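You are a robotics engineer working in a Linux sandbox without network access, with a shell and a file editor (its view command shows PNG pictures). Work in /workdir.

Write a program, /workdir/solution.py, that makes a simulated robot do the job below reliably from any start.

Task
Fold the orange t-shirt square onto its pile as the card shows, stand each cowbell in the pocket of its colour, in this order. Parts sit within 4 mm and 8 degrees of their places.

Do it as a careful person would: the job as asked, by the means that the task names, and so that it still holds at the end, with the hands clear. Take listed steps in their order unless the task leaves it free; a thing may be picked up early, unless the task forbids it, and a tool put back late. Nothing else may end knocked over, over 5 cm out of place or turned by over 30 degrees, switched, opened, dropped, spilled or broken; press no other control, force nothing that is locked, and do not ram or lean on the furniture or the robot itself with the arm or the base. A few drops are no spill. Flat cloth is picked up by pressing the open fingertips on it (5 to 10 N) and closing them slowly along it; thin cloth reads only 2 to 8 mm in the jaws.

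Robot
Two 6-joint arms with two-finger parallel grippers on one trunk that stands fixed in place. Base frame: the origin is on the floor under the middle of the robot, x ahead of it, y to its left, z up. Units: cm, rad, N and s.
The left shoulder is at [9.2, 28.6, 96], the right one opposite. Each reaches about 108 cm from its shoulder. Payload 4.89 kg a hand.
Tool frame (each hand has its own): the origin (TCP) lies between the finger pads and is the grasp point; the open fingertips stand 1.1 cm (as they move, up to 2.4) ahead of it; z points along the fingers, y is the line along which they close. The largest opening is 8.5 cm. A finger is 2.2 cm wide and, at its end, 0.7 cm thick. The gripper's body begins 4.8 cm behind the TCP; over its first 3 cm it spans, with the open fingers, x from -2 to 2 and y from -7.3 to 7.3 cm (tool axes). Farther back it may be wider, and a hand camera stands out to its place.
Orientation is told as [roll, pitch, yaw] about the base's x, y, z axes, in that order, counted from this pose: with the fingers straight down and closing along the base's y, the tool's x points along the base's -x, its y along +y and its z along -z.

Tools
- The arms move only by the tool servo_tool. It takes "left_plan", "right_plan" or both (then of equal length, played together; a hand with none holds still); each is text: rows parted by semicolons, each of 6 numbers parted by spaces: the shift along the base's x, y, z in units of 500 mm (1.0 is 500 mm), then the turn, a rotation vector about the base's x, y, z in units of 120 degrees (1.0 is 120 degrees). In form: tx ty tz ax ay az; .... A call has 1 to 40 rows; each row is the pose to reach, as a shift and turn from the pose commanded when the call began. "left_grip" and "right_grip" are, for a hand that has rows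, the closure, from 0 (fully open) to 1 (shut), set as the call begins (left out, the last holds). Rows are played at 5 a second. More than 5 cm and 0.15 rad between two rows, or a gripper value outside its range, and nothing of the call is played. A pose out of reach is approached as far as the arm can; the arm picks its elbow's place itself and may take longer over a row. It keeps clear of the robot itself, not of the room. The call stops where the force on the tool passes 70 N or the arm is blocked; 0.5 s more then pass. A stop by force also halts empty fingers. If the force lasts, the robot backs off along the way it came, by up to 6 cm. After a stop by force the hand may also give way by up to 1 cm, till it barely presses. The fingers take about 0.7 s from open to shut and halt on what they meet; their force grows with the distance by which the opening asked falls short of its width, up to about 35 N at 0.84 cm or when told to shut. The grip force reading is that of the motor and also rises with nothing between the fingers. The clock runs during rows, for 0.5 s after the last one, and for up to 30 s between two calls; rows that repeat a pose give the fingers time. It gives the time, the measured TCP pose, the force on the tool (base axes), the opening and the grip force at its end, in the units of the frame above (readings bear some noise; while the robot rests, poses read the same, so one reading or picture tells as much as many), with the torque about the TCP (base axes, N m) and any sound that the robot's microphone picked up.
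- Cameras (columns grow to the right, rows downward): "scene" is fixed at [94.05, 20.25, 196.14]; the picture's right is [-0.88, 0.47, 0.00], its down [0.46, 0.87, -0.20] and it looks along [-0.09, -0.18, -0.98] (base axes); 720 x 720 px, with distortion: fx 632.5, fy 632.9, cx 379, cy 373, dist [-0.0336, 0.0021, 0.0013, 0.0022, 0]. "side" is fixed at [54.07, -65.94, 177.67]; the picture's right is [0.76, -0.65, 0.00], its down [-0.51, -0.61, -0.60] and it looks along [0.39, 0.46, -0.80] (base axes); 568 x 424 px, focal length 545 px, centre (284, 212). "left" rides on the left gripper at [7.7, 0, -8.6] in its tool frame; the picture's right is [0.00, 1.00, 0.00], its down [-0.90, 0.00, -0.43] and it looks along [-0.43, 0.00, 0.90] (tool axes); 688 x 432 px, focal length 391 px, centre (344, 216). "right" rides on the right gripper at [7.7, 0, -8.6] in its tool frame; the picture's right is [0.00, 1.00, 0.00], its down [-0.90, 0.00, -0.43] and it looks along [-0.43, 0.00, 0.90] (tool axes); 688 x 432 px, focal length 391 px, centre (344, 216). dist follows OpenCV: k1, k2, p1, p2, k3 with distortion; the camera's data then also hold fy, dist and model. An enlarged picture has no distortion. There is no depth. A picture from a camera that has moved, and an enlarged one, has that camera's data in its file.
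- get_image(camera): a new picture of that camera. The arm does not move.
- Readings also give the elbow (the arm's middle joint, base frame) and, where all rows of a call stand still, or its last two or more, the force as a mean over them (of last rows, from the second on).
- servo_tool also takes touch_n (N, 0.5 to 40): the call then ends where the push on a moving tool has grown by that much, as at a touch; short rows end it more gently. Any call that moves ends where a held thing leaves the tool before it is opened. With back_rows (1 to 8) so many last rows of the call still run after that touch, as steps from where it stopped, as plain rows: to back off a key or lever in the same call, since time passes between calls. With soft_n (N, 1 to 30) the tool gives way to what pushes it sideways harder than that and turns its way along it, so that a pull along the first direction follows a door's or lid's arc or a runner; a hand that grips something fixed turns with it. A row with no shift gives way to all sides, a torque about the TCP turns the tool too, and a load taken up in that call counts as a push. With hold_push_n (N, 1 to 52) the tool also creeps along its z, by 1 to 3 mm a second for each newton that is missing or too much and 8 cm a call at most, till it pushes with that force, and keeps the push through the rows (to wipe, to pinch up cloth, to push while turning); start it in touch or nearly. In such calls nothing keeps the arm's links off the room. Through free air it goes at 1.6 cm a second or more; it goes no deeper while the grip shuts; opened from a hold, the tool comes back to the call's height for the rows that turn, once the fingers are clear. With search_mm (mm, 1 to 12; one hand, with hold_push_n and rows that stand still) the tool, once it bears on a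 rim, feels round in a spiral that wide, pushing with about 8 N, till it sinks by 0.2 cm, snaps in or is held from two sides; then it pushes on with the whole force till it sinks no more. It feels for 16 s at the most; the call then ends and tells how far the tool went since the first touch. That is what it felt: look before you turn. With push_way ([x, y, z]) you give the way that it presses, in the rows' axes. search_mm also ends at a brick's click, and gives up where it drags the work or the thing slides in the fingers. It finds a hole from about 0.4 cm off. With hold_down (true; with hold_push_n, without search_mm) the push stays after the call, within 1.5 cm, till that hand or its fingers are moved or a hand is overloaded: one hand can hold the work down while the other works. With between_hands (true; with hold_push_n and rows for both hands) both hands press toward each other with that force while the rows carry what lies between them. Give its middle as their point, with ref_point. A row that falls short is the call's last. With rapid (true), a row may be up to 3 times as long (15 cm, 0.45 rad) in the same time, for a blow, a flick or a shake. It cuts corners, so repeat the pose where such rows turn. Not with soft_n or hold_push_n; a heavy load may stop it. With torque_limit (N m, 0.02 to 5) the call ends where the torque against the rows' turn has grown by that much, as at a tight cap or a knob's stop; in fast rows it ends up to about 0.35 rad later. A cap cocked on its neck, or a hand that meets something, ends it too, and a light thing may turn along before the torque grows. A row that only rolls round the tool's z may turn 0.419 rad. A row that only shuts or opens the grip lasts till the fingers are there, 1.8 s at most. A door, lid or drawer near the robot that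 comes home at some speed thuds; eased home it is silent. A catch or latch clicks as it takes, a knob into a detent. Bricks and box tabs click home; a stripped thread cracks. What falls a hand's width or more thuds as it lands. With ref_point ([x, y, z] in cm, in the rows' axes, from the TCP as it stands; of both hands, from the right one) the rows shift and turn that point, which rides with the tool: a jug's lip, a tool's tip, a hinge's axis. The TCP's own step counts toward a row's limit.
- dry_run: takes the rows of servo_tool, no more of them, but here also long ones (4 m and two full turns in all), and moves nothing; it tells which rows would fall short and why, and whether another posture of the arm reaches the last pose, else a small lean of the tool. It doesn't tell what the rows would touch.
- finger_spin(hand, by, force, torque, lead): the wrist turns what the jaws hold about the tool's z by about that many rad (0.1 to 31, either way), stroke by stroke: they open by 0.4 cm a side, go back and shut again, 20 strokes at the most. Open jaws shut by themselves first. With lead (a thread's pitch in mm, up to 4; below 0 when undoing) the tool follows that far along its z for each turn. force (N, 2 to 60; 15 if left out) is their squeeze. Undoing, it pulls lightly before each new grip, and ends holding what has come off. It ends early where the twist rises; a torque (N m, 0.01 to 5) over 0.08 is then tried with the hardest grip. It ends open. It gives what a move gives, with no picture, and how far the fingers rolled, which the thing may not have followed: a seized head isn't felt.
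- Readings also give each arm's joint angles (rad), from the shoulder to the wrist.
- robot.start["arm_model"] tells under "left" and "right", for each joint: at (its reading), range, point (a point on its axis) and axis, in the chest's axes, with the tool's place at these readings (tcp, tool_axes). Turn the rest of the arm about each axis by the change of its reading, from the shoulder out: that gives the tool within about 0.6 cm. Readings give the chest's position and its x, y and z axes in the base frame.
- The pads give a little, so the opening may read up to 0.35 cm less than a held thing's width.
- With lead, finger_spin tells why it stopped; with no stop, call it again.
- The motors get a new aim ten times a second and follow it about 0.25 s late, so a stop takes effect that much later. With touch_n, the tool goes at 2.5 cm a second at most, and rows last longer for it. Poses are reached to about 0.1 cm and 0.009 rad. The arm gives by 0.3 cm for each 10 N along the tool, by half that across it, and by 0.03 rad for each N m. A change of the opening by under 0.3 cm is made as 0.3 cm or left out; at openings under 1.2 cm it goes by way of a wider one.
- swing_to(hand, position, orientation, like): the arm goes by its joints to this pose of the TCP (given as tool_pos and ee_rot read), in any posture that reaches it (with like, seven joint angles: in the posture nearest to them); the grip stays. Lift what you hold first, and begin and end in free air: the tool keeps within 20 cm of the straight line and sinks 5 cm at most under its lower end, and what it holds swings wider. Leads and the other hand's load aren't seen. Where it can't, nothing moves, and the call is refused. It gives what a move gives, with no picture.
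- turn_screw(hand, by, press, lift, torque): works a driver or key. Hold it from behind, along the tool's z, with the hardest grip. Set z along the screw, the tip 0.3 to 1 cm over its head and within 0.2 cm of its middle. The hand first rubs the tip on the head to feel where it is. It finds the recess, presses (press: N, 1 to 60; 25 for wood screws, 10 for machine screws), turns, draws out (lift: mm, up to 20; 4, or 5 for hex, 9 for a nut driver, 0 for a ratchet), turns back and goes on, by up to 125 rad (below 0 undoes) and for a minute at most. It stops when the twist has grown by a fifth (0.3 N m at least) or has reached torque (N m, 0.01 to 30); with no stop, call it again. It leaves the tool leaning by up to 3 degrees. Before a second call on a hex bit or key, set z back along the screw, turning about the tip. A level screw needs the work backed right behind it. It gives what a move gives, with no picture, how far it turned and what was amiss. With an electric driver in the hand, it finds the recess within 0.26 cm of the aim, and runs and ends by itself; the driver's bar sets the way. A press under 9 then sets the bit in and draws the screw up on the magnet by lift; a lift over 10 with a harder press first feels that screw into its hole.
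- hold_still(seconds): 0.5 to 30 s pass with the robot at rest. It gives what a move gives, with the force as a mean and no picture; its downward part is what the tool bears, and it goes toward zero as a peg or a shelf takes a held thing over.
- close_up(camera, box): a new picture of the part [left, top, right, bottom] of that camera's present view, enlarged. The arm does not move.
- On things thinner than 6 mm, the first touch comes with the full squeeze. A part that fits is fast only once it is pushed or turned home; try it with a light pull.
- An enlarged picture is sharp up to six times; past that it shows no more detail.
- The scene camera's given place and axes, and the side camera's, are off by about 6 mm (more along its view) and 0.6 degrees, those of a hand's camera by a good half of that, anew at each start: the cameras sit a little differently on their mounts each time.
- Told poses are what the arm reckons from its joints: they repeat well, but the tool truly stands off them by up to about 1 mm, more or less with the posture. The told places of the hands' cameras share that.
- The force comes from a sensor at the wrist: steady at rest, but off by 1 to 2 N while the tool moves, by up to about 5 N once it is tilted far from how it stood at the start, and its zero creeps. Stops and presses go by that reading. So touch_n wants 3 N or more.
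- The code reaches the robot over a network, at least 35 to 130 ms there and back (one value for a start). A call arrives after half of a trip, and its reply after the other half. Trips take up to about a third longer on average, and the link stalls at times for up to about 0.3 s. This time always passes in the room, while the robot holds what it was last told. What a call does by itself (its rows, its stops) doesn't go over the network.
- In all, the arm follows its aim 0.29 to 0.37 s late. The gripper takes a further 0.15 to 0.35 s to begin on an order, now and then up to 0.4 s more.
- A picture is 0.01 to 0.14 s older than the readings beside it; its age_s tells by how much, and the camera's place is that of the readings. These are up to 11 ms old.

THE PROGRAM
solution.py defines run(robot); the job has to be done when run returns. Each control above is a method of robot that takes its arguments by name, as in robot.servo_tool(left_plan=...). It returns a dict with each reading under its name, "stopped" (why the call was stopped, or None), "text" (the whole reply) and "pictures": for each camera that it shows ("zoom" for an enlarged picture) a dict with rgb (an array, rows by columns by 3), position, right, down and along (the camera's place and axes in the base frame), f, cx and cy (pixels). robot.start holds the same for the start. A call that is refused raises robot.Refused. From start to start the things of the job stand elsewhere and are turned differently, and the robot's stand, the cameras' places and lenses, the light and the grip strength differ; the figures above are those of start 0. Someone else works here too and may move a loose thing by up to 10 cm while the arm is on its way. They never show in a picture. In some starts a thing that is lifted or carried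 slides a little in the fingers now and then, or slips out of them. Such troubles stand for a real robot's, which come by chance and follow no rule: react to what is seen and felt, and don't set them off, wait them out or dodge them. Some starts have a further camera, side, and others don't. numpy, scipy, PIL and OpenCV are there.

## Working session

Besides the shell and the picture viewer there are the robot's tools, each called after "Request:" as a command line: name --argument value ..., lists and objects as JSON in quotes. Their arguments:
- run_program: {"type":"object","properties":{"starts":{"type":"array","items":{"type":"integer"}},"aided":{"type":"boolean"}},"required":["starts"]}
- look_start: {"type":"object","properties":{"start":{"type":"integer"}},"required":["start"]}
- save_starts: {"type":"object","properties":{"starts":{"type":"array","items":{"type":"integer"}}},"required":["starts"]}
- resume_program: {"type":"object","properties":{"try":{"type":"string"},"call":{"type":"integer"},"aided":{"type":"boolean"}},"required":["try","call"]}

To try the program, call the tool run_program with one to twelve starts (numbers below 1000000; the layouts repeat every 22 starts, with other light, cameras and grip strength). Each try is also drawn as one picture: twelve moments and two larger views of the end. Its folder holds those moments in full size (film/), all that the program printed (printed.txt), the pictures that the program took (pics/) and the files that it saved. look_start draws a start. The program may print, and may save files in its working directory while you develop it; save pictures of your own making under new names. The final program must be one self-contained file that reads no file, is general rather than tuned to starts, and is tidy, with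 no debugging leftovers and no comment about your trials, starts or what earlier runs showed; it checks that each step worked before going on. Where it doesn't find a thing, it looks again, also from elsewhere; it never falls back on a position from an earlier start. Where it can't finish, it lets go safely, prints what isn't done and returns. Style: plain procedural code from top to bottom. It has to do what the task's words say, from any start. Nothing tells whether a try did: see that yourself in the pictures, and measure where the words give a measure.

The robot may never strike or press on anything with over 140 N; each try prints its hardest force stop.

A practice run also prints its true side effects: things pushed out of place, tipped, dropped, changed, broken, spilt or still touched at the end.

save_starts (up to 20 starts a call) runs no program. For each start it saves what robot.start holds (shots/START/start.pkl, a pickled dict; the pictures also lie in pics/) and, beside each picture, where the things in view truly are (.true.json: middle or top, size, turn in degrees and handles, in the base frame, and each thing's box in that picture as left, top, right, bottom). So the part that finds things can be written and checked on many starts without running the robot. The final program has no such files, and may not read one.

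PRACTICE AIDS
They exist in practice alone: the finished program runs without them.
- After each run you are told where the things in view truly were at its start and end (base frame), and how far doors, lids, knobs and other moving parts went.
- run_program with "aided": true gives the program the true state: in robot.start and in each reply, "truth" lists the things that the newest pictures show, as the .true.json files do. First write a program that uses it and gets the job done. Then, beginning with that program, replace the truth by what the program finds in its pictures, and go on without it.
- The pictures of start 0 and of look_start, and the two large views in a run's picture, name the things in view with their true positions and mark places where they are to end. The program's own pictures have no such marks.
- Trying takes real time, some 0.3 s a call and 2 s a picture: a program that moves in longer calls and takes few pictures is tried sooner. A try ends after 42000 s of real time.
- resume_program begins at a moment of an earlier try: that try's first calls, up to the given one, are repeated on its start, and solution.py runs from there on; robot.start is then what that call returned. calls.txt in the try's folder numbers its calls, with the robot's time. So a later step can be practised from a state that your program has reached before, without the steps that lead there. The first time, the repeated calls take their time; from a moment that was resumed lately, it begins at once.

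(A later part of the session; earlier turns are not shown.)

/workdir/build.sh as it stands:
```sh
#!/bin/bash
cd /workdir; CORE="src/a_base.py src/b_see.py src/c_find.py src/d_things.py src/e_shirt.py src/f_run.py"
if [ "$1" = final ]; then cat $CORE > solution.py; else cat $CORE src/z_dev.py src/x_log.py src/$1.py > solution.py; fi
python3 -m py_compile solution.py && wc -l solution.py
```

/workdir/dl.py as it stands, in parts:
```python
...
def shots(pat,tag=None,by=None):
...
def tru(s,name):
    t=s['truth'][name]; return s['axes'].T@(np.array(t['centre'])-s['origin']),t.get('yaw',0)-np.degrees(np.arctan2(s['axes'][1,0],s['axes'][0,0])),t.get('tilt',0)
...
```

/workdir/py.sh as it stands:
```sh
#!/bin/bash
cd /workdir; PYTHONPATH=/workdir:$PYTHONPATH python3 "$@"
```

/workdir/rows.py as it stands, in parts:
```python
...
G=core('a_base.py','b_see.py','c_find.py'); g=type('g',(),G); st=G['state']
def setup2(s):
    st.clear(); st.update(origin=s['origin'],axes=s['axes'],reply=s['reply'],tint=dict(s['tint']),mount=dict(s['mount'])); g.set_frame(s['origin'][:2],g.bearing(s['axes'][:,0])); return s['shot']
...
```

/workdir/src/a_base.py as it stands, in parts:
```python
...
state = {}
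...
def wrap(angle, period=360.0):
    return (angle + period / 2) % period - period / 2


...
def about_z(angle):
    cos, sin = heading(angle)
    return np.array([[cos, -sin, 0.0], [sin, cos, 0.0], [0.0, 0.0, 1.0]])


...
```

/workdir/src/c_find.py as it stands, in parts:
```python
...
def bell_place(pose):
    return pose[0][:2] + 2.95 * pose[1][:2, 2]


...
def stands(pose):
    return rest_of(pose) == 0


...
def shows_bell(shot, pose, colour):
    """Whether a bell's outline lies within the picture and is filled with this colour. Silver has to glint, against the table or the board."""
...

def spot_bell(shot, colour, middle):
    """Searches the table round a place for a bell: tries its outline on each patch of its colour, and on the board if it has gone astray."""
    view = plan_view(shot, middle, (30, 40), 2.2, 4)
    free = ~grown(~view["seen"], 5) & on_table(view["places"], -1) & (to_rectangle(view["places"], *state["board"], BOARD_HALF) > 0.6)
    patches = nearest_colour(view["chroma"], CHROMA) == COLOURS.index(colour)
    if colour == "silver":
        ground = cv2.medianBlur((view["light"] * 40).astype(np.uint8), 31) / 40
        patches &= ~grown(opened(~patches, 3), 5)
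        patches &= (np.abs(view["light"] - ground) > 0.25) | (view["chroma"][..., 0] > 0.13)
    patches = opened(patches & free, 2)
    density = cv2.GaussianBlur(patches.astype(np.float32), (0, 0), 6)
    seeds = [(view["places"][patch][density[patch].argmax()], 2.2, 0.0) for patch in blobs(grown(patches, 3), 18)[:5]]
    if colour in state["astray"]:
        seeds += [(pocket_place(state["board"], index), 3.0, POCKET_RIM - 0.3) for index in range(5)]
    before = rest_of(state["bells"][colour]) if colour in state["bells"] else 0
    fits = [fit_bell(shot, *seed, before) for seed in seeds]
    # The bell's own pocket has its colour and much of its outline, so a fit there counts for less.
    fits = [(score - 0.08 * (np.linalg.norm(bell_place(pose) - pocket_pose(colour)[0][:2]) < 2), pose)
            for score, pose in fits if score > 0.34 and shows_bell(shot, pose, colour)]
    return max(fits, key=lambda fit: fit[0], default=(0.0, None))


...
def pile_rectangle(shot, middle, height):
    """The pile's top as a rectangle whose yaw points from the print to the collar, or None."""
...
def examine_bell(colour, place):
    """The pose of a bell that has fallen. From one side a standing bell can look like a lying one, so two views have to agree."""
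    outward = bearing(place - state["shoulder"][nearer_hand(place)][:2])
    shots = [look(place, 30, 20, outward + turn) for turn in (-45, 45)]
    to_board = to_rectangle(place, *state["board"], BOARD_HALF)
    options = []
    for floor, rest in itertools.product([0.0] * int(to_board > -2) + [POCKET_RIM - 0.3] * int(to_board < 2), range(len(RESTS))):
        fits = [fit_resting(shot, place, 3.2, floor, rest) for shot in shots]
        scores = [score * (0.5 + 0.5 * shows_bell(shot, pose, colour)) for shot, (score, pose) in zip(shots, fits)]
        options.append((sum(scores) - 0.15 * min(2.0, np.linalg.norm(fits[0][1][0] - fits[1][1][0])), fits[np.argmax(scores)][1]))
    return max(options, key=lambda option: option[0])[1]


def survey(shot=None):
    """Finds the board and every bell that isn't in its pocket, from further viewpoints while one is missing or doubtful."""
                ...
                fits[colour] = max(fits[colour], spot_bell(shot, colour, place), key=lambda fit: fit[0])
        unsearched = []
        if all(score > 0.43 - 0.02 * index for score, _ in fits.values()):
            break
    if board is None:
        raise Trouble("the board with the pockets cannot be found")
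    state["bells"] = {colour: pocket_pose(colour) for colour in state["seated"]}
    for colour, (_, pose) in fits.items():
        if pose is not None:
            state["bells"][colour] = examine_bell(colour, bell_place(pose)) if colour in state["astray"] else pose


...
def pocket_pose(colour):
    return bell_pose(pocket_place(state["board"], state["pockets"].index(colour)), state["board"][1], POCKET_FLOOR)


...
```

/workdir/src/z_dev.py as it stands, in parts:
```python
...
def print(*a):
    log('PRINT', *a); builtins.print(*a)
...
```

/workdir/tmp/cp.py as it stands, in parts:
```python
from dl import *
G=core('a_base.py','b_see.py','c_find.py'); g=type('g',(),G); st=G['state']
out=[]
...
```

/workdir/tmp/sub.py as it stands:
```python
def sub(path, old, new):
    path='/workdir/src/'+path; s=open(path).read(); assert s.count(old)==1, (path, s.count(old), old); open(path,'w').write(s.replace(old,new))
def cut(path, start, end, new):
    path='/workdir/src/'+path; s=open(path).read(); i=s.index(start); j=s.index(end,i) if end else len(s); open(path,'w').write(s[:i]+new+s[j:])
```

```bash
cd /workdir && grep -nE 'EXAMINED blue|SURVEY|DRAG|PICK blue|CARRIED blue' runs/025_start1843/log.txt | cut -c1-170 | tail -22; grep -i "pocket" runs/025_start1843/log.txt | head -3 | cut -c1-200
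```

```text
505:EXAMINED blue [35.08, -4.31] rest 0 floor 2.1 true [-17.94, 0.17, -68.3] 2.5 94
506:SURVEY board [27.4, -13.3] -43.0 gol[25.3, -31.4] sil[40.2, -21.1] red[31.3, -24.1] gre[42.1, -13.6] blu[35.1, -4.3] seated 0
514:PICK blue None
515:CARRIED blue False {}
525:EXAMINED blue [35.03, -4.28] rest 0 floor 2.1 true [-17.94, 0.17, -68.3] 2.5 94
526:SURVEY board [27.45, -13.33] -43.0 gol[25.4, -31.4] sil[40.3, -21.0] red[31.3, -24.1] gre[42.0, -13.6] blu[35.0, -4.3] seated 0
534:PICK blue None
535:CARRIED blue False {}
544:EXAMINED blue [34.25, -5.6] rest 1 floor 2.1 true [-17.94, 0.17, -68.3] 2.5 94
545:SURVEY board [27.43, -13.33] -43.0 gol[25.3, -31.4] sil[40.3, -21.0] red[31.3, -24.1] gre[42.1, -13.6] blu[34.3, -5.6] LYING1 seated 0
553:PICK blue None
554:CARRIED blue False {}
563:EXAMINED blue [35.13, -4.67] rest 0 floor 2.1 true [-17.94, 0.17, -68.3] 2.5 94
564:SURVEY board [27.45, -13.33] -43.0 gol[25.3, -31.4] sil[40.3, -21.0] red[31.2, -24.0] gre[42.0, -13.5] blu[35.1, -4.7] seated 0
572:PICK blue None
573:CARRIED blue False {}
582:EXAMINED blue [34.27, -5.64] rest 1 floor 2.1 true [-17.94, 0.17, -68.3] 2.5 94
583:SURVEY board [27.43, -13.35] -43.0 gol[25.3, -31.4] sil[40.3, -21.0] red[31.3, -24.1] gre[42.0, -13.5] blu[34.3, -5.6] LYING1 seated 0
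590:PICK blue None
591:CARRIED blue False {}
600:EXAMINED blue [34.32, -5.67] rest 1 floor 2.1 true [-17.94, 0.17, -68.3] 2.5 94
601:SURVEY board [27.45, -13.33] -43.0 gol[25.3, -31.4] sil[40.3, -21.0] red[31.3, -24.1] gre[42.1, -13.6] blu[34.3, -5.7] LYING1 seated 0
CARRIED gold True {'into_pocket': True}
CARRIED silver True {'into_pocket': True}
CARRIED red True {'into_pocket': True}
```

```bash
cd /workdir && grep -nE 'EXAMINED blue|SURVEY|DRAG|PICK blue|CARRIED blue|FREE|ASIDE' runs/025_start1843/log.txt | cut -c1-170 | sed -n '1,40p' | grep -A22 -m1 'CARRIED blue False'
```

```text
331:CARRIED blue False {'into_pocket': True}
340:EXAMINED blue [13.7, -5.92] rest 1 floor 0.0 true [-17.94, 0.17, -68.3] 2.5 94
341:SURVEY board [14.62, -17.05] 1.68 gre[14.5, -11.7] red[14.6, -17.0] gol[14.9, -27.8] sil[14.8, -22.4] blu[13.7, -5.9] LYING1 seated 4
342:ASIDE blue False
355:ASIDE green True
```

```bash
cd /workdir && cat > tmp/ed.py <<'EOF'
from sub import *
sub('c_find.py', '''    # The bell's own pocket has its colour and much of its outline, so a fit there counts for less.
    fits = [(score - 0.08 * (np.linalg.norm(bell_place(pose) - pocket_pose(colour)[0][:2]) < 2), pose)
            for score, pose in fits if score > 0.34 and shows_bell(shot, pose, colour)]
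''', '''    fits = [(score - 0.08 * over_pocket(pose, colour), pose) for score, pose in fits if score > 0.34 and shows_bell(shot, pose, colour)]
''')
sub('c_find.py', '''def spot_bell(''', '''def over_pocket(pose, colour):
    """A bell's own pocket has its colour and much of its outline, so a fit there is less to be trusted."""
    return np.linalg.norm(bell_place(pose) - pocket_pose(colour)[0][:2]) < 2


def spot_bell(''')
sub('c_find.py', '''    """The pose of a bell that has fallen. From one side''', '''    """The pose of a bell that has fallen, or None. From one side''')
sub('c_find.py', '''    return max(options, key=lambda option: option[0])[1]


def survey''', '''    score, pose = max(options, key=lambda option: option[0])
    return None if over_pocket(pose, colour) and score < (0.75 if stands(pose) else 0.9) else pose


def survey''')
sub('c_find.py', '''        if pose is not None:
            state["bells"][colour] = examine_bell(colour, bell_place(pose)) if colour in state["astray"] else pose
''', '''        if pose is not None and colour in state["astray"]:
            pose = examine_bell(colour, bell_place(pose))
        if pose is not None:
            state["bells"][colour] = pose
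''')
EOF
PYTHONPATH=tmp python3 tmp/ed.py; ./build.sh x_full; grep -n "finger_force" mock2.py; cat par.sh; cat tmp/cp.py
```

```text
2111 solution.py
#!/bin/bash
# parallel mock audit: ./par.sh [flags] -- layouts
cd /workdir; F=(); while [[ "$1" == -* ]]; do F+=("$1"); shift; done
for k in "$@"; do echo $k; done | xargs -P $(nproc) -I{} sh -c "python3 mock2.py ${F[*]} {} > tmp/mock_{}.txt 2>&1"
for k in "$@"; do cat tmp/mock_$k.txt; done
from dl import *
G=core('a_base.py','b_see.py','c_find.py'); g=type('g',(),G); st=G['state']
out=[]
for s in shots('02[01]*',by='check_pockets'):
    st.clear(); st.update(origin=s['origin'],axes=s['axes'],reply=s['reply'],tint=dict(s['tint']),mount=dict(s['mount'])); g.set_frame(s['origin'][:2],g.bearing(s['axes'][:,0])); sh=s['shot']
    if sum(o[0]==s['start'] for o in out)>=2: continue
    d=sh['along']*np.cos(.148)-sh['down']*np.sin(.148); mid=(sh['position']-d*sh['position'][2]/d[2])[:2]
    yaw=g.bearing(sh['right'])+90
    b=g.fit_board(sh,(mid,yaw),2.0)
    if b is None: print(s['start'],'no board'); continue
    res=[]
    for i in range(5):
        p=g.pocket_place(b,i); sc,pose=g.fit_bell(sh,p,1.0,1.8)
        col=[c for c in g.COLOURS if g.shows_bell(sh,pose,c)]
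        t='%s %.2f o%.2f t%.0f%s'%(col and col[0][:3] or '---',sc,np.linalg.norm(pose[0][:2]-p),abs(g.wrap(g.bearing(pose[1][:,0])-b[1],180)),'' if g.stands(pose) else ' LY')
        if not col or col[0]=='silver':
            core_,body,halo=(g.spanned(sh,((g.BELL_BODY-2.2*g.UP)*z+2.2*g.UP)@pose[1].T+pose[0]) for z in(.75,1.15,1.6))
            ins,ar=g.chroma_in(sh,core_),g.chroma_in(sh,halo&~body)
            t+=' (f%.2f g%.2f s%.2f)'%(np.mean(g.nearest_colour(ins,g.CHROMA)==1),((np.linalg.norm(ar,axis=1)<.2)|(np.linalg.norm(ar-g.CHROMA['wood'],axis=1)<.2)).mean(),np.log(sh['rgb'][core_]+3.).mean(1).std())
        res.append(t)
    print(s['start'],' | '.join(res)); out.append((s['start'],label(sh['rgb'][60:260,140:550],s['start'])))
save('/workdir/tmp/a.jpg',tile([o[1] for o in out if o[0]>1695],4))
```

```bash
cd /workdir && grep -n "gripper_width" mock2.py mock*.py | cut -c1-220 | head
```

```text
mock.py:13:        for h in s.P: r[h+'_tool_pos']=list(s.P[h][0]); r[h+'_ee_rot']=list(Rot.from_matrix(s.P[h][1]).as_euler('xyz')); r[h+'_gripper_width']=s.w[h]
```

```bash
cd /workdir && sed -i "13s/r\[h+'_gripper_width'\]=s.w\[h\]/r[h+'_gripper_width']=s.w[h]; r[h+'_finger_force']=35.0/" mock.py && time ./par.sh $(seq 0 21) | cut -c1-150
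```

```text
== 0 sim 398 s, 340 calls, cpu 9: line -59.5 m1 front 2.6 s2.5 go re board Pl15/r15 X0/0 Pl32/r12 X12/4 X0/0 X2/0 Pl0/r0>9,0 X0/0 Pl38/r10>7,0 X0/0 PI
== 1 sim 426 s, 362 calls, cpu 10: line -52.8 m1 front 2.6 s1.7 re gr bl board Pl15/r15 X0/0 Pl32/r12 X0/0 X0/7 X0/0 Pl0/r0 X0/0 Pl38/r10>7,0 X0/0 PIL
== 2 sim 409 s, 340 calls, cpu 9: line -47.9 m1 front 2.6 s2.5 go si board Pl15/r15 X0/0 Pl32/r12 X10/4 X0/0 X0/0 Pl0/r0>9,0 X0/0 Pl38/r10>7,0 X0/0 PI
== 3 sim 500 s, 405 calls, cpu 12: line -34.1 m-1 front 2.6 s2.1 go si re bl board Pl15/r15>27,-30 X0/4 Pr32/l12 X0/10 X0/0 X0/0 Pr0/l0 X0/0 Pr38/l10>
== 4 sim 428 s, 351 calls, cpu 12: line -53.0 m1 front 1.6 s9.3 gr bl board Pl15/r15 X0/0 Pl32/r12>24,15 X20/16 X0/0 X10/0 Pl0>17,0/r0>29,-30 X0/0 Pl3
== 5 sim 332 s, 278 calls, cpu 7: line -58.3 m1 front 2.6 s0.1 si re Pl15/r15 X0/0 Pl32/r12 X0/0 X0/0 X0/0 Pl0/r0 X0/0 Pl10>7,0/r38 X0/0 GRIPS strain 
== 6 sim 373 s, 318 calls, cpu 10: line -52.4 m1 front 2.6 s0.1 re bl board Pl15/r15 X0/0 Pl32/r12 X0/0 X0/0 X0/0 Pl0/r0 X0/0 Pl10/r38>44,0 X0/0 GRIPS
== 7 sim 397 s, 340 calls, cpu 10: line -52.5 m1 front 2.6 s1.5 re bl board Pl15/r15 X0/0 Pl32/r12 X2/0 X0/0 X0/0 Pl0/r0 X0/0 Pl38/r10>7,0 X0/0 PILE[-
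== 8 sim 435 s, 358 calls, cpu 12: line -46.3 m1 front 2.6 s1.4 go re board Pl15/r15 X0/0 Pl32/r12 X0/0 X0/4 X0/0 Pl0/r0 X0/0 Pl38/r10>7,0 X0/0 PILE[-
== 9 sim 471 s, 386 calls, cpu 13: line -53.9 m1 front 1.8 s6.8 go re gr bl board Pl15/r15 X0/0 Pl32/r12>24,0 X18/12 X0/0 X10/0 Pl0>12,0/r0>23,-30 X0/
== 10 sim 483 s, 384 calls, cpu 12: line -41.8 m1 front 2.6 s1.7 go si re gr board Pl15>21,0/r15 X2/0 Pl32/r12 X0/0 X0/6 X0/0 Pl0/r0 X0/0 Pl38/r10>7,0
== 11 sim 415 s, 340 calls, cpu 13: line -53.9 m1 front 2.6 s1.7 re bl board Pl15/r15 X0/0 Pl32/r12 X0/0 X0/7 X0/0 Pl0/r0 X0/0 Pl38/r10>7,0 X0/0 PILE[
== 12 sim 430 s, 342 calls, cpu 10: line -43.5 m1 front 2.6 s1.7 re board Pl15/r15 X0/0 Pl32/r12 X0/0 X0/7 X0/0 Pl0/r0 X0/0 Pl38/r10>7,0 X0/0 PILE[-9.
== 13 sim 495 s, 407 calls, cpu 12: line -41.2 m-1 front 2.6 s2.1 go re gr bl board Pl15/r15>10,0 X0/6 Pr32/l12 X0/2 X0/0 X0/0 Pr0/l0 X0/0 Pr38/l10>7,
      139 move_through:273<draw_cloth:1428<w:48<spread_shirt:1574 ['left trunk 32']
== 14 sim 530 s, 443 calls, cpu 14: line -47.0 m-1 front -1.4 s9.0 go si re gr bl board HEAP[-8. 15.] Pl15/r15>32,-29 X20/26 Pr32/l12 X0/38 X20/4 X2/2
== 15 sim 372 s, 318 calls, cpu 8: line -54.4 m1 front 2.6 s1.7 re board Pl15/r15 X0/0 Pl32/r12 X2/0 X0/7 X0/0 Pl0/r0 X0/0 Pl38/r10>7,0 X0/0 PILE[-5.0
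== 16 sim 562 s, 456 calls, cpu 14: line 44.0 m1 front 0.6 s4.2 go si re gr bl board HEAP[20. 41.] Pl15/r15 X2/0 Pl32/r12 X20/0 X0/0 X6/0 Pl0>9,0/r0 X
== 17 sim 528 s, 404 calls, cpu 13: line -33.9 m-1 front 2.3 s3.2 go si re gr bl board Pl15>27,0/r15>17,0 X0/4 Pr32/l12 X0/14 X0/0 X0/0 Pr0>12,0/l0 X0
      209 move_through:273<press_and_slide:1469<w:48<fetch_pile:1692 ['right low -2.4']
      211 move_through:273<press_and_slide:1472<w:48<fetch_pile:1692 ['right low -2.4']
      213 move_through:273<press_and_slide:1473<w:48<fetch_pile:1692 ['right low -0.4']
== 18 sim 405 s, 340 calls, cpu 10: line -49.7 m1 front 2.6 s1.8 re gr board Pl15/r15 X2/0 Pl32/r12 X8/0 X0/0 X0/0 Pl0/r0 X0/0 Pl38/r10>7,0 X0/0 PILE[
== 19 sim 421 s, 342 calls, cpu 12: line -43.8 m1 front 1.7 s7.0 re bl board Pl15/r15 X0/0 Pl32/r12>24,0 X20/12 X0/0 X10/0 Pl0>17,0/r0>23,-30 X0/0 Pl3
== 20 sim 443 s, 362 calls, cpu 11: line -47.0 m1 front 2.6 s2.4 go si bl board Pl15/r15 X0/0 Pl32/r12>18,0 X10/4 X0/0 X0/0 Pl0/r0>9,0 X0/0 Pl38/r10>7
== 21 sim 421 s, 340 calls, cpu 10: line -50.9 m1 front 2.6 s1.9 go gr board Pl15/r15 X0/0 Pl32/r12 X8/0 X0/0 X0/0 Pl0/r0 X0/0 Pl38/r10>7,0 X0/0 PILE[
real	2m7.773s
user	4m7.281s
sys	0m2.904s
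```

```bash
cd /workdir && cat rows.py | head -30; cat dl.py | head -40
```

```text
"""montage of cloth stages: python3 rows.py 'runpattern' [scale] -> tmp/a.jpg"""
from dl import *
G=core('a_base.py','b_see.py','c_find.py'); g=type('g',(),G); st=G['state']
def setup2(s):
    st.clear(); st.update(origin=s['origin'],axes=s['axes'],reply=s['reply'],tint=dict(s['tint']),mount=dict(s['mount'])); g.set_frame(s['origin'][:2],g.bearing(s['axes'][:,0])); return s['shot']
def centre(sh):
    d=sh['along']+(-0.19)*sh['down']*1.0; d=sh['along']*np.cos(.148)-sh['down']*np.sin(.148); return (sh['position']-d*sh['position'][2]/d[2])[:2]
def cell(s,half=27,sc=4,h=None,mid=None):
    sh=setup2(s); a=s.get('args'); o=s.get('outline')
    if mid is None: mid=(o.max(0)+o.min(0))/2 if o is not None else centre(sh)
    if h is None: h=a[2] if a else 4.1
    v=g.plan_view(sh,mid,half,h,sc); im=v['rgb'].copy(); p0=v['places'][0,0]
    P=lambda q:np.round((np.asarray(q)[...,1::-1]-p0[::-1])*sc).astype(np.int32)
    if o is not None and OUT: cv2.polylines(im,[P(o)],True,(0,255,0),1)
    for hand,p,R,w in s.get('marks',[]):
        y=R[:2,1]/np.linalg.norm(R[:2,1]); cv2.line(im,tuple(P(p-y*w/2).tolist()),tuple(P(p+y*w/2).tolist()),(255,0,255) if hand=='left' else (0,0,255),2)
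    for n,c in (('pile0',(0,0,255)),('pile1',(0,255,255))):
        if n in s['truth'] and o is None:
            t=tru(s,n); cv2.polylines(im,[P(g.box(t[0][:2],t[1]+90,np.array([10.95,9.1]),0))],True,c,1)
    return label(im[::-1,::-1],'%d/%d %d %s'%(s['start'],s['start']%22,s['n'],s['by'].split('<')[1 if s['by'].startswith('look<') and not s['by'].startswith('look<look') else -1][:12]))
OUT='-n' not in sys.argv
if __name__=='__main__':
    A=[a for a in sys.argv[1:] if a[0]!='-']; sc=float(A[1]) if len(A)>1 else 4; only=A[2].split(',') if len(A)>2 else None; half=float(A[3]) if len(A)>3 else 27; rows={}
    for s in shots(A[0]):
        by=s['by']
        if (only and any(w in by for w in only)) or (not only and ('outline' in s or any(w in by for w in('overhang','find_pile')) or by=='look')): rows.setdefault(s['dir'],[]).append(cell(s,half,sc))
    if only: out=tile([c for r in rows.values() for c in r],int(A[4]) if len(A)>4 else 6)
    else:
        n=max(map(len,rows.values())); out=tile([c for r in rows.values() for c in r+[r[0]*0]*(n-len(r))],n)
    save('/workdir/tmp/a.jpg',out)
import sys,glob,pickle,numpy as np,cv2,os
sys.path.insert(0,'/workdir')
from dev_util import tile,save
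def core(*parts):
    G={}; exec(compile(''.join(open('/workdir/src/'+p).read() for p in parts),'core','exec'),G); return G
def shots(pat,tag=None,by=None):
    for d in sorted(glob.glob('/workdir/runs/'+pat)):
        if not os.path.exists(d+'/shots.pkl'): continue
        files=[f for f in sorted(glob.glob(d+'/pics/*.png'),key=lambda f:int(os.path.basename(f).split('_')[0])) if not os.path.basename(f).startswith('000_')]
        for i,s in enumerate(pickle.load(open(d+'/shots.pkl','rb'))):
            if tag and not (s['tag'] or '').startswith(tag): continue
            if by and by not in s['by']: continue
            f=files[i:i+1]
            if not f: continue
            s['shot']['rgb']=cv2.imread(f[0])[...,::-1].copy(); s['dir']=d; s['start']=int(d.split('start')[-1].split('_')[0]); s['file']=f[0]
            yield s
def tru(s,name):
    t=s['truth'][name]; return s['axes'].T@(np.array(t['centre'])-s['origin']),t.get('yaw',0)-np.degrees(np.arctan2(s['axes'][1,0],s['axes'][0,0])),t.get('tilt',0)
def label(im,t): im=np.ascontiguousarray(im); cv2.putText(im,str(t),(3,13),0,.45,(255,255,0),1); return im
def setup(G,s,cal={}):
    """put the core's state to that of a saved shot; returns the shot, calibrated"""
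    st=G['state']; st.clear(); h=s['shot']['camera']
    st.update(origin=s['origin'],axes=s['axes'],reply=s['reply'],tint=dict(s['tint']),mount=dict(s['mount']))
    G['set_frame'](s['origin'][:2],G['bearing'](s['axes'][:,0]))
    pic=dict(s['shot']); pic['position']=s['axes']@pic['position']+s['origin']
    for n in('right','down','along'): pic[n]=s['axes']@pic[n]
    if h!='scene' and h not in s['mount']:
        k=(s['dir'],h)
        if k not in cal:
            sv=[x for x in shots(os.path.basename(s['dir'])) if x['shot']['camera']==h]; sv=sv[-1] if s['start']%22==16 and h=='left' else sv[0]
            p2=dict(sv['shot'])
            for n in('right','down','along'): p2[n]=sv['axes']@p2[n]
            st['reply']=sv['reply']; G['note_mount'](h,p2); G['note_tint'](sv['shot'],(30,-60),(28,58)); cal[k]=(st['mount'][h],st['tint'][h]); st['reply']=s['reply']
        st['mount'][h],st['tint'][h]=cal[k]
    return G['in_table_frame'](pic,h)
```

```bash
cd /workdir && cat > tmp/pr.py <<'EOF'
from rows import *
out=[]
for s in shots('02[345]*',by='find_pile'):
    if 'pile1' not in s['truth']: continue
    sh=setup2(s); t=tru(s,'pile1')
    r=g.pile_rectangle(sh,t[0][:2],4.1)
    if r is None: out.append('%d None'%s['start']); continue
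    e=(r[0]-t[0][:2])@g.about_z(r[1])[:2,:2]
    out.append('%d %.1f,%.1f y%.0f(%.0f) h%.1f,%.1f'%(s['start'],*e,r[1],g.wrap(r[1]-t[1]-90,180),*r[2]))
for i in range(0,len(out),4): print(' | '.join(out[i:i+4]))
EOF
./py.sh tmp/pr.py
```

```text
1719 -0.4,0.1 y-5(1) h10.8,9.5 | 1719 -0.3,-0.0 y-6(-1) h10.7,9.2 | 1720 -0.9,0.1 y0(0) h10.7,8.9 | 1720 -0.7,0.0 y0(0) h10.7,9.0
1725 -0.7,0.2 y20(-0) h10.7,9.1 | 1725 -0.9,0.1 y19(-1) h11.0,9.0 | 1726 -0.6,-0.0 y-19(1) h10.7,9.0 | 1726 -0.7,0.0 y-19(1) h10.7,9.0
1727 -0.4,-0.0 y-7(2) h10.7,9.1 | 1727 -0.3,0.0 y-8(1) h10.7,9.0 | 1732 -0.4,0.5 y12(-0) h10.7,9.6 | 1732 -0.5,0.1 y13(1) h10.7,9.1
1734 -0.3,0.2 y3(-0) h10.8,9.1 | 1734 -0.4,0.3 y2(-1) h10.8,9.1 | 1735 -0.4,0.3 y29(1) h10.7,9.3 | 1735 -0.4,0.2 y29(0) h10.8,9.1
1736 -0.6,0.0 y-2(1) h10.7,9.0 | 1736 -0.6,0.0 y-2(1) h10.9,9.0 | 1752 -0.7,0.3 y5(0) h10.7,9.2 | 1752 -0.6,0.3 y4(0) h10.7,9.2
1754 -0.5,0.3 y11(-1) h10.8,9.6 | 1754 -0.6,-0.0 y13(0) h10.7,9.1 | 1760 -0.5,0.2 y14(0) h10.7,9.0 | 1760 -0.7,0.2 y14(0) h10.8,9.0
1763 -0.8,0.4 y-4(1) h10.7,9.3 | 1763 -0.7,0.4 y-5(-1) h10.7,9.2 | 1768 -0.5,-0.1 y-30(0) h10.7,9.1 | 1768 -0.5,-0.1 y-30(-1) h10.7,9.1
1771 -0.6,0.2 y-8(1) h10.7,9.1 | 1771 -0.7,0.2 y-8(-0) h10.7,9.1 | 1772 -0.4,-0.1 y-19(0) h10.7,9.0 | 1772 -0.3,0.1 y-20(0) h10.7,9.1
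1773 -0.5,0.5 y22(-1) h10.8,9.9 | 1773 -0.5,0.5 y23(-0) h10.8,9.6 | 1774 -1.0,0.1 y4(-1) h10.7,9.1 | 1774 -0.8,0.3 y5(-0) h10.7,9.1
1776 -0.2,0.4 y11(-1) h10.7,9.6 | 1776 -0.4,0.1 y11(-1) h10.7,9.1 | 1777 -0.6,0.2 y-4(0) h10.7,9.4 | 1777 -0.4,0.2 y-4(1) h10.7,9.2
1793 -0.9,-0.2 y-8(1) h10.7,9.1 | 1793 -0.7,-0.4 y-8(-0) h10.7,9.1 | 1796 -0.5,0.3 y5(-1) h10.7,9.1 | 1796 -0.5,0.5 y5(-1) h10.8,9.2
1798 -0.3,0.4 y12(-1) h10.7,9.6 | 1798 -0.3,0.2 y12(-1) h10.7,9.1 | 1805 -0.1,-0.1 y-5(0) h10.8,9.1 | 1805 -0.5,0.1 y-5(-0) h11.1,9.1
1806 -0.4,-0.2 y1(0) h10.7,9.1 | 1806 -0.3,-0.2 y0(-1) h10.7,9.0 | 1807 -0.4,0.1 y-5(0) h10.8,9.6 | 1807 -0.4,0.1 y-5(-1) h10.8,9.2
1811 -0.5,-0.3 y-21(1) h10.7,9.0 | 1811 -0.5,-0.2 y-22(0) h10.7,9.1 | 1818 -0.6,0.2 y4(-1) h10.8,9.2 | 1818 -0.6,0.2 y4(0) h10.7,9.2
1820 -0.4,0.5 y11(-0) h10.7,9.6 | 1820 -0.6,0.2 y12(0) h10.7,9.1 | 1821 -0.8,0.3 y-4(0) h10.7,9.4 | 1821 -0.7,0.2 y-4(1) h10.7,9.1
1829 -1.0,0.4 y-5(1) h10.7,9.3 | 1829 -0.9,0.3 y-6(-1) h10.7,9.2 | 1839 -0.7,1.0 y20(-1) h10.8,9.8 | 1839 -0.6,0.9 y19(-2) h10.7,9.6
1842 -0.4,0.1 y12(-0) h10.8,9.7 | 1842 -0.4,-0.1 y12(-0) h10.8,9.1 | 1843 -0.9,0.2 y-3(1) h10.7,9.4 | 1843 -0.7,0.1 y-3(-1) h10.7,9.2
```

```bash
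cd /workdir && cat > tmp/pr.py <<'EOF'
from rows import *
out=[]
G['FOLDED']=np.array([0.,0.])
for s in shots('02[345]*',by='find_pile'):
    if 'pile1' not in s['truth']: continue
    sh=setup2(s); t=tru(s,'pile1')
    r=g.pile_rectangle(sh,t[0][:2],4.1)
    e=(r[0]-t[0][:2])@g.about_z(r[1])[:2,:2]
    out.append((s['start'],e[0]-r[2][0],e[0]+r[2][0],r[2][0]))
o=np.array(out); print('fold',np.percentile(o[:,1],[0,10,50,90,100]).round(1),'collar',np.percentile(o[:,2],[0,10,50,90,100]).round(1),'half',np.percentile(o[:,3],[0,10,50,90,100]).round(1))
print(o[o[:,3]<10.45].round(1).tolist())
EOF
./py.sh tmp/pr.py
```

```text
fold [-11.8 -11.5 -11.3 -11.1  -8.6] collar [ 9.7  9.9 10.2 10.4 10.6] half [ 9.5 10.6 10.7 10.8 11.1]
[[1806.0, -8.6, 10.4, 9.5]]
```

```bash
cd /workdir && ./build.sh final && cp -r src old/src_028 && cp solution.py old/solution_028.py && grep -nE "open\(|pickle|truth|TUNE|DEV|log\(\"|TODO" solution.py | head; python3 -m pyflakes solution.py 2>/dev/null | head; awk 'length>150' solution.py | wc -l
```

```text
1959 solution.py
0
```

Request:
run_program --starts '[1851,1852,1853,1854,1857,1858,1862,1863,1866,1867,1868,1869]'

```text
start 1851: the program ran to its end; ended at 861 s after 317 calls; force stops 0; side effects: none; picture: runs/028_start1851/film.png
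truly, at the start (base frame, cm): orange t-shirt middle [91.6, -12.9, 77.5], its own corners (two of the hem, then the upper outer ends) [[88.0, -15.8, 74.3], [91.8, -14.2, 74.1], [99.2, -16.6, 74.1], [84.4, -5.3, 74.1]], the middle of its top edge [95.3, -8.9, 74.6], 21% lying open; prize board middle [63.4, 14.3, 75.2], turned 58.0 degrees; gold cowbell middle [57.7, 5.3, 76.9], turned -94.0 degrees; silver cowbell middle [52.7, 9.4, 76.9], turned 0.0 degrees; red cowbell middle [75.4, -0.1, 76.9], turned -14.0 degrees; green cowbell middle [50.5, 27.1, 76.9], turned -87.0 degrees; blue cowbell middle [63.0, -7.8, 76.9], turned 117.0 degrees
truly, at the end (base frame, cm): orange t-shirt middle [109.3, -44.4, 79.5], its own corners (two of the hem, then the upper outer ends) [[115.9, -34.0, 79.2], [118.9, -39.3, 78.8], [115.3, -46.9, 81.1], [109.2, -47.0, 79.1]], the middle of its top edge [118.1, -37.9, 79.2], 26% lying open; prize board middle [63.3, 14.7, 75.2], turned 58.0 degrees; gold cowbell middle [72.4, 8.9, 78.7], turned -122.0 degrees; silver cowbell middle [67.8, 11.7, 78.7], turned -122.0 degrees; red cowbell middle [63.4, 14.7, 78.7], turned -122.0 degrees; green cowbell middle [58.8, 17.5, 78.7], turned -122.0 degrees; blue cowbell middle [54.2, 20.5, 78.7], turned 58.0 degrees

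start 1852: the program ran to its end; ended at 701 s after 285 calls; force stops 0; side effects: none; picture: runs/028_start1852/film.png
truly, at the start (base frame, cm): orange t-shirt middle [82.3, -18.1, 77.5], its own corners (two of the hem, then the upper outer ends) [[78.4, -20.5, 74.3], [82.4, -19.4, 74.1], [89.5, -22.9, 74.1], [76.4, -9.5, 74.1]], the middle of its top edge [86.7, -14.6, 74.7], 21% lying open; prize board middle [83.5, 23.5, 75.2], turned 0.0 degrees; gold cowbell middle [73.1, 18.9, 76.9], turned -58.0 degrees; silver cowbell middle [74.5, 33.5, 76.9], turned -32.0 degrees; red cowbell middle [75.6, 27.6, 76.9], turned 168.0 degrees; green cowbell middle [97.4, 10.8, 76.9], turned -42.0 degrees; blue cowbell middle [80.5, -4.9, 76.9], turned -82.0 degrees
truly, at the end (base frame, cm): orange t-shirt middle [86.5, -58.3, 79.4], its own corners (two of the hem, then the upper outer ends) [[97.7, -57.4, 78.9], [96.6, -61.5, 79.1], [87.0, -56.2, 79.1], [88.9, -53.7, 81.0]], the middle of its top edge [97.2, -57.7, 79.1], 27% lying open; prize board middle [83.5, 23.4, 75.2], turned 0.0 degrees; gold cowbell middle [83.5, 12.5, 78.7], turned 0.0 degrees; silver cowbell middle [83.4, 17.9, 78.7], turned 0.0 degrees; red cowbell middle [83.5, 23.3, 78.7], turned -180.0 degrees; green cowbell middle [83.4, 28.8, 78.7], turned 0.0 degrees; blue cowbell middle [83.4, 34.2, 78.7], turned 0.0 degrees

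start 1853: the program ran to its end; ended at 563 s after 228 calls; force stops 0; side effects: none; picture: runs/028_start1853/film.png
truly, at the start (base frame, cm): orange t-shirt middle [74.5, -2.8, 77.5], its own corners (two of the hem, then the upper outer ends) [[69.9, -3.0, 74.3], [73.9, -4.0, 74.1], [78.4, -10.4, 74.1], [73.4, 7.6, 74.1]], the middle of its top edge [79.9, -1.9, 74.7], 21% lying open; prize board middle [63.3, 40.1, 75.2], turned 1.0 degrees; gold cowbell middle [55.4, 44.8, 76.9], turned 109.0 degrees; silver cowbell middle [75.2, 27.4, 76.9], turned 22.0 degrees; red cowbell middle [69.7, 12.4, 76.9], turned -128.0 degrees; green cowbell middle [56.0, 36.6, 76.9], turned 35.0 degrees; blue cowbell middle [82.1, 30.9, 76.9], turned -131.0 degrees
truly, at the end (base frame, cm): orange t-shirt middle [66.5, -37.9, 79.4], its own corners (two of the hem, then the upper outer ends) [[77.4, -33.0, 78.6], [76.9, -39.1, 79.1], [67.6, -38.1, 78.7], [67.5, -32.8, 81.2]], the middle of its top edge [76.8, -36.2, 79.0], 28% lying open; prize board middle [63.2, 40.3, 75.2], turned 1.0 degrees; gold cowbell middle [63.5, 29.6, 78.7], turned -179.0 degrees; silver cowbell middle [63.3, 35.0, 78.7], turned 1.0 degrees; red cowbell middle [63.1, 40.3, 78.7], turned -179.0 degrees; green cowbell middle [63.0, 45.7, 78.7], turned 2.0 degrees; blue cowbell middle [62.9, 51.2, 78.7], turned 1.0 degrees; folded orange t-shirt middle [67.8, -37.5, 77.1], turned -81.0 degrees; folded orange t-shirt middle [68.9, -36.5, 75.0], turned -84.0 degrees

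start 1854: the program ran to its end; ended at 497 s after 189 calls; force stops 0; side effects: none; picture: runs/028_start1854/film.png
truly, at the start (base frame, cm): orange t-shirt middle [69.0, -11.6, 77.5], its own corners (two of the hem, then the upper outer ends) [[64.8, -13.5, 74.3], [68.9, -12.8, 74.1], [75.6, -17.0, 74.1], [63.9, -2.4, 74.1]], the middle of its top edge [73.6, -8.5, 74.7], 21% lying open; prize board middle [87.3, 26.4, 75.2], turned 162.0 degrees; gold cowbell middle [58.2, 27.5, 76.9], turned -72.0 degrees; silver cowbell middle [73.4, 45.1, 76.9], turned 92.0 degrees; red cowbell middle [75.2, 13.2, 76.9], turned -113.0 degrees; green cowbell middle [67.2, 35.0, 76.9], turned -163.0 degrees; blue cowbell middle [63.1, 15.7, 76.9], turned -52.0 degrees; folded orange t-shirt middle [69.9, -44.4, 77.1], turned -75.0 degrees
truly, at the end (base frame, cm): orange t-shirt middle [68.2, -44.0, 79.5], its own corners (two of the hem, then the upper outer ends) [[78.7, -39.0, 78.7], [80.0, -44.7, 79.2], [64.7, -44.1, 79.7], [69.4, -39.2, 80.9]], the middle of its top edge [78.7, -41.3, 79.0], 27% lying open; prize board middle [87.4, 26.3, 75.2], turned 162.0 degrees; gold cowbell middle [90.8, 36.5, 78.7], turned -18.0 degrees; silver cowbell middle [89.2, 31.5, 78.7], turned 162.0 degrees; red cowbell middle [87.5, 26.3, 78.7], turned -18.0 degrees; green cowbell middle [85.9, 21.3, 78.7], turned -18.0 degrees; blue cowbell middle [84.0, 16.0, 78.7], turned -18.0 degrees; folded orange t-shirt middle [69.8, -44.3, 77.1], turned -76.0 degrees; folded orange t-shirt middle [70.9, -43.1, 75.0], turned -78.0 degrees

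start 1857: the program ran to its end; ended at 696 s after 280 calls; force stops 0; side effects: none; picture: runs/028_start1857/film.png
truly, at the start (base frame, cm): orange t-shirt middle [82.2, -15.9, 77.5], its own corners (two of the hem, then the upper outer ends) [[77.6, -16.1, 74.3], [81.6, -17.1, 74.1], [86.2, -23.5, 74.1], [81.0, -5.6, 74.1]], the middle of its top edge [87.6, -14.9, 74.7], 20% lying open; prize board middle [84.5, 27.4, 75.2], turned -176.0 degrees; gold cowbell middle [79.2, 2.2, 76.9], turned 13.0 degrees; silver cowbell middle [75.0, 25.0, 76.9], turned -101.0 degrees; red cowbell middle [77.1, 8.5, 76.9], turned 116.0 degrees; green cowbell middle [88.9, -3.0, 76.9], turned -125.0 degrees; blue cowbell middle [95.0, 13.7, 76.9], turned -66.0 degrees
truly, at the end (base frame, cm): orange t-shirt middle [86.2, -56.9, 79.4], its own corners (two of the hem, then the upper outer ends) [[96.8, -53.9, 78.9], [97.3, -56.8, 79.1], [86.8, -54.6, 79.0], [85.5, -52.6, 81.1]], the middle of its top edge [96.3, -53.3, 79.6], 27% lying open; prize board middle [84.4, 27.1, 75.2], turned -177.0 degrees; gold cowbell middle [83.7, 37.9, 78.7], turned 3.0 degrees; silver cowbell middle [84.1, 32.5, 78.7], turned -177.0 degrees; red cowbell middle [84.4, 27.0, 78.7], turned -177.0 degrees; green cowbell middle [84.8, 21.6, 78.7], turned 3.0 degrees; blue cowbell middle [85.0, 16.3, 78.7], turned -176.0 degrees

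start 1858: the program ran to its end; ended at 616 s after 238 calls; force stops 0; side effects: none; picture: runs/028_start1858/film.png
truly, at the start (base frame, cm): orange t-shirt middle [75.8, -35.7, 77.5], its own corners (two of the hem, then the upper outer ends) [[71.4, -34.6, 74.3], [75.0, -36.6, 74.1], [77.6, -44.0, 74.1], [77.6, -25.4, 74.1]], the middle of its top edge [81.3, -36.2, 74.7], 21% lying open; prize board middle [85.7, -7.4, 75.2], turned -155.0 degrees; gold cowbell middle [59.0, -8.0, 76.9], turned 173.0 degrees; silver cowbell middle [69.8, 1.6, 76.9], turned 20.0 degrees; red cowbell middle [67.4, -9.2, 76.9], turned -58.0 degrees; green cowbell middle [65.9, 13.8, 76.9], turned -91.0 degrees; blue cowbell middle [57.4, 23.1, 76.9], turned -133.0 degrees; folded orange t-shirt middle [70.9, -59.8, 77.1], turned -111.0 degrees; folded orange t-shirt middle [71.9, -59.5, 75.0], turned -113.0 degrees
truly, at the end (base frame, cm): orange t-shirt middle [69.5, -57.2, 79.8], its own corners (two of the hem, then the upper outer ends) [[76.8, -57.4, 79.9], [79.7, -56.5, 78.8], [66.3, -56.3, 79.8], [75.2, -59.3, 81.9]], the middle of its top edge [76.7, -63.5, 79.2], 25% lying open; prize board middle [85.6, -7.3, 75.2], turned -155.0 degrees; gold cowbell middle [81.0, 2.5, 78.7], turned 25.0 degrees; silver cowbell middle [83.2, -2.3, 78.7], turned 25.0 degrees; red cowbell middle [85.6, -7.2, 78.7], turned 25.0 degrees; green cowbell middle [87.8, -12.2, 78.7], turned -155.0 degrees; blue cowbell middle [90.2, -17.1, 78.7], turned -155.0 degrees; folded orange t-shirt middle [69.9, -59.2, 77.1], turned -108.0 degrees; folded orange t-shirt middle [70.8, -58.9, 75.0], turned -110.0 degrees

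start 1862: the program ran to its end; ended at 571 s after 228 calls; force stops 0; side effects: none; picture: runs/028_start1862/film.png
truly, at the start (base frame, cm): orange t-shirt middle [77.0, 26.1, 77.5], its own corners (two of the hem, then the upper outer ends) [[75.5, 21.8, 74.3], [77.8, 25.2, 74.1], [85.4, 27.1, 74.1], [66.8, 28.7, 74.1]], the middle of its top edge [78.0, 31.6, 74.6], 20% lying open; prize board middle [42.4, 54.4, 75.2], turned 45.0 degrees; gold cowbell middle [42.5, 35.9, 76.9], turned 78.0 degrees; silver cowbell middle [51.3, 62.9, 76.9], turned 27.0 degrees; red cowbell middle [56.7, 34.7, 76.9], turned -162.0 degrees; green cowbell middle [33.9, 48.6, 76.9], turned -80.0 degrees; blue cowbell middle [61.9, 41.6, 76.9], turned -4.0 degrees
truly, at the end (base frame, cm): orange t-shirt middle [91.5, 7.8, 79.6], its own corners (two of the hem, then the upper outer ends) [[97.2, 16.8, 79.4], [98.6, 15.6, 78.8], [95.5, 6.8, 81.2], [90.5, 8.1, 79.6]], the middle of its top edge [98.4, 16.0, 80.6], 25% lying open; prize board middle [42.2, 54.5, 75.2], turned 46.0 degrees; gold cowbell middle [49.9, 47.0, 78.7], turned 46.0 degrees; silver cowbell middle [46.2, 50.7, 78.7], turned -135.0 degrees; red cowbell middle [42.2, 54.4, 78.7], turned -134.0 degrees; green cowbell middle [38.4, 58.3, 78.7], turned -133.0 degrees; blue cowbell middle [34.5, 61.9, 78.7], turned -134.0 degrees

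start 1863: the program ran to its end; ended at 488 s after 199 calls; force stops 0; side effects: none; picture: runs/028_start1863/film.png
truly, at the start (base frame, cm): orange t-shirt middle [68.9, -31.5, 77.5], its own corners (two of the hem, then the upper outer ends) [[64.6, -33.2, 74.3], [68.8, -32.8, 74.1], [75.2, -37.3, 74.1], [64.4, -22.1, 74.1]], the middle of its top edge [73.7, -28.8, 74.6], 20% lying open; prize board middle [67.3, 20.0, 75.2], turned 0.0 degrees; gold cowbell middle [57.5, 19.3, 76.9], turned -3.0 degrees; silver cowbell middle [57.4, 33.7, 76.9], turned -80.0 degrees; red cowbell middle [58.0, -2.4, 76.9], turned -10.0 degrees; green cowbell middle [85.3, 16.3, 76.9], turned 55.0 degrees; blue cowbell middle [57.2, 26.7, 76.9], turned -126.0 degrees
truly, at the end (base frame, cm): orange t-shirt middle [66.9, -63.2, 79.7], its own corners (two of the hem, then the upper outer ends) [[79.6, -59.7, 74.6], [78.5, -65.0, 78.0], [62.7, -63.6, 78.9], [66.9, -58.7, 80.6]], the middle of its top edge [76.0, -63.5, 80.0], 26% lying open; prize board middle [67.4, 20.1, 75.2], turned 1.0 degrees; gold cowbell middle [67.4, 9.2, 78.7], turned 1.0 degrees; silver cowbell middle [67.5, 14.7, 78.7], turned -179.0 degrees; red cowbell middle [67.4, 20.1, 78.7], turned 0.0 degrees; green cowbell middle [67.3, 25.4, 78.7], turned 1.0 degrees; blue cowbell middle [67.2, 30.9, 78.7], turned -179.0 degrees; folded orange t-shirt middle [66.1, -64.4, 77.1], turned -85.0 degrees; folded orange t-shirt middle [67.8, -63.7, 75.0], turned -87.0 degrees

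start 1866: the program ran to its end; ended at 583 s after 232 calls; force stops 0; side effects: none; picture: runs/028_start1866/film.png
truly, at the start (base frame, cm): orange t-shirt middle [79.4, -34.3, 77.5], its own corners (two of the hem, then the upper outer ends) [[75.3, -36.5, 74.3], [79.4, -35.6, 74.1], [86.3, -39.4, 74.1], [73.9, -25.5, 74.1]], the middle of its top edge [83.9, -31.1, 74.7], 20% lying open; prize board middle [91.6, 15.1, 75.2], turned 157.0 degrees; gold cowbell middle [78.0, 26.4, 76.9], turned 43.0 degrees; silver cowbell middle [70.0, 27.3, 76.9], turned -1.0 degrees; red cowbell middle [77.9, -8.1, 76.9], turned -170.0 degrees; green cowbell middle [76.0, 2.3, 76.9], turned -67.0 degrees; blue cowbell middle [64.5, 14.4, 76.9], turned 78.0 degrees
truly, at the end (base frame, cm): orange t-shirt middle [73.7, -58.0, 79.4], its own corners (two of the hem, then the upper outer ends) [[84.9, -56.4, 79.2], [84.7, -60.6, 79.2], [73.4, -56.8, 78.9], [77.3, -53.7, 81.2]], the middle of its top edge [83.9, -58.0, 79.0], 27% lying open; prize board middle [91.7, 15.3, 75.2], turned 157.0 degrees; gold cowbell middle [95.9, 25.3, 78.7], turned -24.0 degrees; silver cowbell middle [93.8, 20.4, 78.7], turned -23.0 degrees; red cowbell middle [91.7, 15.3, 78.7], turned -24.0 degrees; green cowbell middle [89.5, 10.3, 78.7], turned -24.0 degrees; blue cowbell middle [87.4, 5.4, 78.7], turned 157.0 degrees; folded orange t-shirt middle [74.6, -58.9, 77.1], turned -88.0 degrees; folded orange t-shirt middle [75.7, -58.5, 75.0], turned -90.0 degrees

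start 1867: the program ran to its end; ended at 634 s after 260 calls; force stops 0; side effects: none; picture: runs/028_start1867/film.png
truly, at the start (base frame, cm): orange t-shirt middle [82.9, -23.1, 77.5], its own corners (two of the hem, then the upper outer ends) [[78.3, -23.5, 74.3], [82.4, -24.3, 74.1], [87.2, -30.5, 74.1], [81.3, -12.8, 74.1]], the middle of its top edge [88.3, -21.9, 74.6], 21% lying open; prize board middle [84.9, 6.6, 75.2], turned 177.0 degrees; gold cowbell middle [91.7, 27.7, 76.9], turned 117.0 degrees; silver cowbell middle [74.0, 26.4, 76.9], turned 100.0 degrees; red cowbell middle [72.8, -3.2, 76.9], turned -115.0 degrees; green cowbell middle [75.7, 17.9, 76.9], turned 102.0 degrees; blue cowbell middle [71.4, 3.6, 76.9], turned 55.0 degrees
truly, at the end (base frame, cm): orange t-shirt middle [91.4, -64.2, 79.5], its own corners (two of the hem, then the upper outer ends) [[100.9, -59.9, 79.4], [101.7, -60.4, 79.2], [89.6, -61.7, 79.4], [91.5, -59.6, 81.4]], the middle of its top edge [100.7, -59.3, 79.6], 25% lying open; prize board middle [84.7, 6.8, 75.2], turned 177.0 degrees; gold cowbell middle [85.3, 17.6, 78.7], turned 177.0 degrees; silver cowbell middle [84.9, 12.2, 78.7], turned -3.0 degrees; red cowbell middle [84.6, 6.8, 78.7], turned 176.0 degrees; green cowbell middle [84.4, 1.4, 78.7], turned 177.0 degrees; blue cowbell middle [84.1, -3.9, 78.7], turned 178.0 degrees

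start 1868: the program ran to its end; ended at 548 s after 210 calls; force stops 0; side effects: none; picture: runs/028_start1868/film.png
truly, at the start (base frame, cm): orange t-shirt middle [82.1, -24.1, 77.5], its own corners (two of the hem, then the upper outer ends) [[77.5, -23.3, 74.3], [81.3, -25.1, 74.1], [84.5, -32.2, 74.1], [83.0, -13.6, 74.1]], the middle of its top edge [87.6, -24.1, 74.6], 21% lying open; prize board middle [78.8, 17.3, 75.2], turned 1.0 degrees; gold cowbell middle [67.8, 18.3, 76.9], turned -176.0 degrees; silver cowbell middle [81.0, -7.8, 76.9], turned 159.0 degrees; red cowbell middle [91.0, 23.7, 76.9], turned 80.0 degrees; green cowbell middle [69.4, 30.0, 76.9], turned -70.0 degrees; blue cowbell middle [71.2, -0.1, 76.9], turned -5.0 degrees
truly, at the end (base frame, cm): orange t-shirt middle [80.9, -50.2, 79.4], its own corners (two of the hem, then the upper outer ends) [[92.5, -50.4, 78.9], [92.2, -53.2, 79.5], [81.1, -47.2, 80.0], [83.2, -45.5, 81.2]], the middle of its top edge [90.4, -52.3, 79.9], 26% lying open; prize board middle [78.3, 18.1, 75.2], turned 0.0 degrees; gold cowbell middle [78.2, 7.3, 78.7], turned 180.0 degrees; silver cowbell middle [78.4, 12.6, 78.7], turned -1.0 degrees; red cowbell middle [78.4, 18.1, 78.7], turned 0.0 degrees; green cowbell middle [78.3, 23.6, 78.7], turned -1.0 degrees; blue cowbell middle [78.3, 29.0, 78.7], turned 0.0 degrees; folded orange t-shirt middle [81.7, -50.6, 77.1], turned -93.0 degrees; folded orange t-shirt middle [82.7, -50.7, 75.0], turned -96.0 degrees

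start 1869: the program ran to its end; ended at 479 s after 184 calls; force stops 0; side effects: none; picture: runs/028_start1869/film.png
truly, at the start (base frame, cm): orange t-shirt middle [71.3, -34.1, 77.5], its own corners (two of the hem, then the upper outer ends) [[66.8, -34.9, 74.3], [70.9, -35.3, 74.1], [76.3, -41.0, 74.1], [68.7, -24.0, 74.1]], the middle of its top edge [76.5, -32.3, 74.7], 21% lying open; prize board middle [79.8, 5.7, 75.2], turned -33.0 degrees; gold cowbell middle [62.9, -12.7, 76.9], turned -156.0 degrees; silver cowbell middle [73.4, 28.3, 76.9], turned 145.0 degrees; red cowbell middle [62.1, 16.6, 76.9], turned 28.0 degrees; green cowbell middle [64.7, 8.2, 76.9], turned -169.0 degrees; blue cowbell middle [75.7, 22.7, 76.9], turned 89.0 degrees
truly, at the end (base frame, cm): orange t-shirt middle [71.7, -66.1, 79.5], its own corners (two of the hem, then the upper outer ends) [[82.3, -62.8, 78.7], [81.8, -67.6, 79.1], [71.4, -66.9, 79.2], [76.3, -63.4, 80.9]], the middle of its top edge [82.3, -68.1, 79.5], 26% lying open; prize board middle [79.8, 6.1, 75.2], turned -34.0 degrees; gold cowbell middle [73.8, -2.9, 78.7], turned 146.0 degrees; silver cowbell middle [76.8, 1.7, 78.7], turned 147.0 degrees; red cowbell middle [79.8, 6.0, 78.7], turned 146.0 degrees; green cowbell middle [82.8, 10.5, 78.7], turned -34.0 degrees; blue cowbell middle [85.7, 15.1, 78.7], turned 147.0 degrees; folded orange t-shirt middle [72.2, -66.2, 77.1], turned -93.0 degrees; folded orange t-shirt middle [73.3, -66.1, 75.0], turned -95.0 degrees
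```

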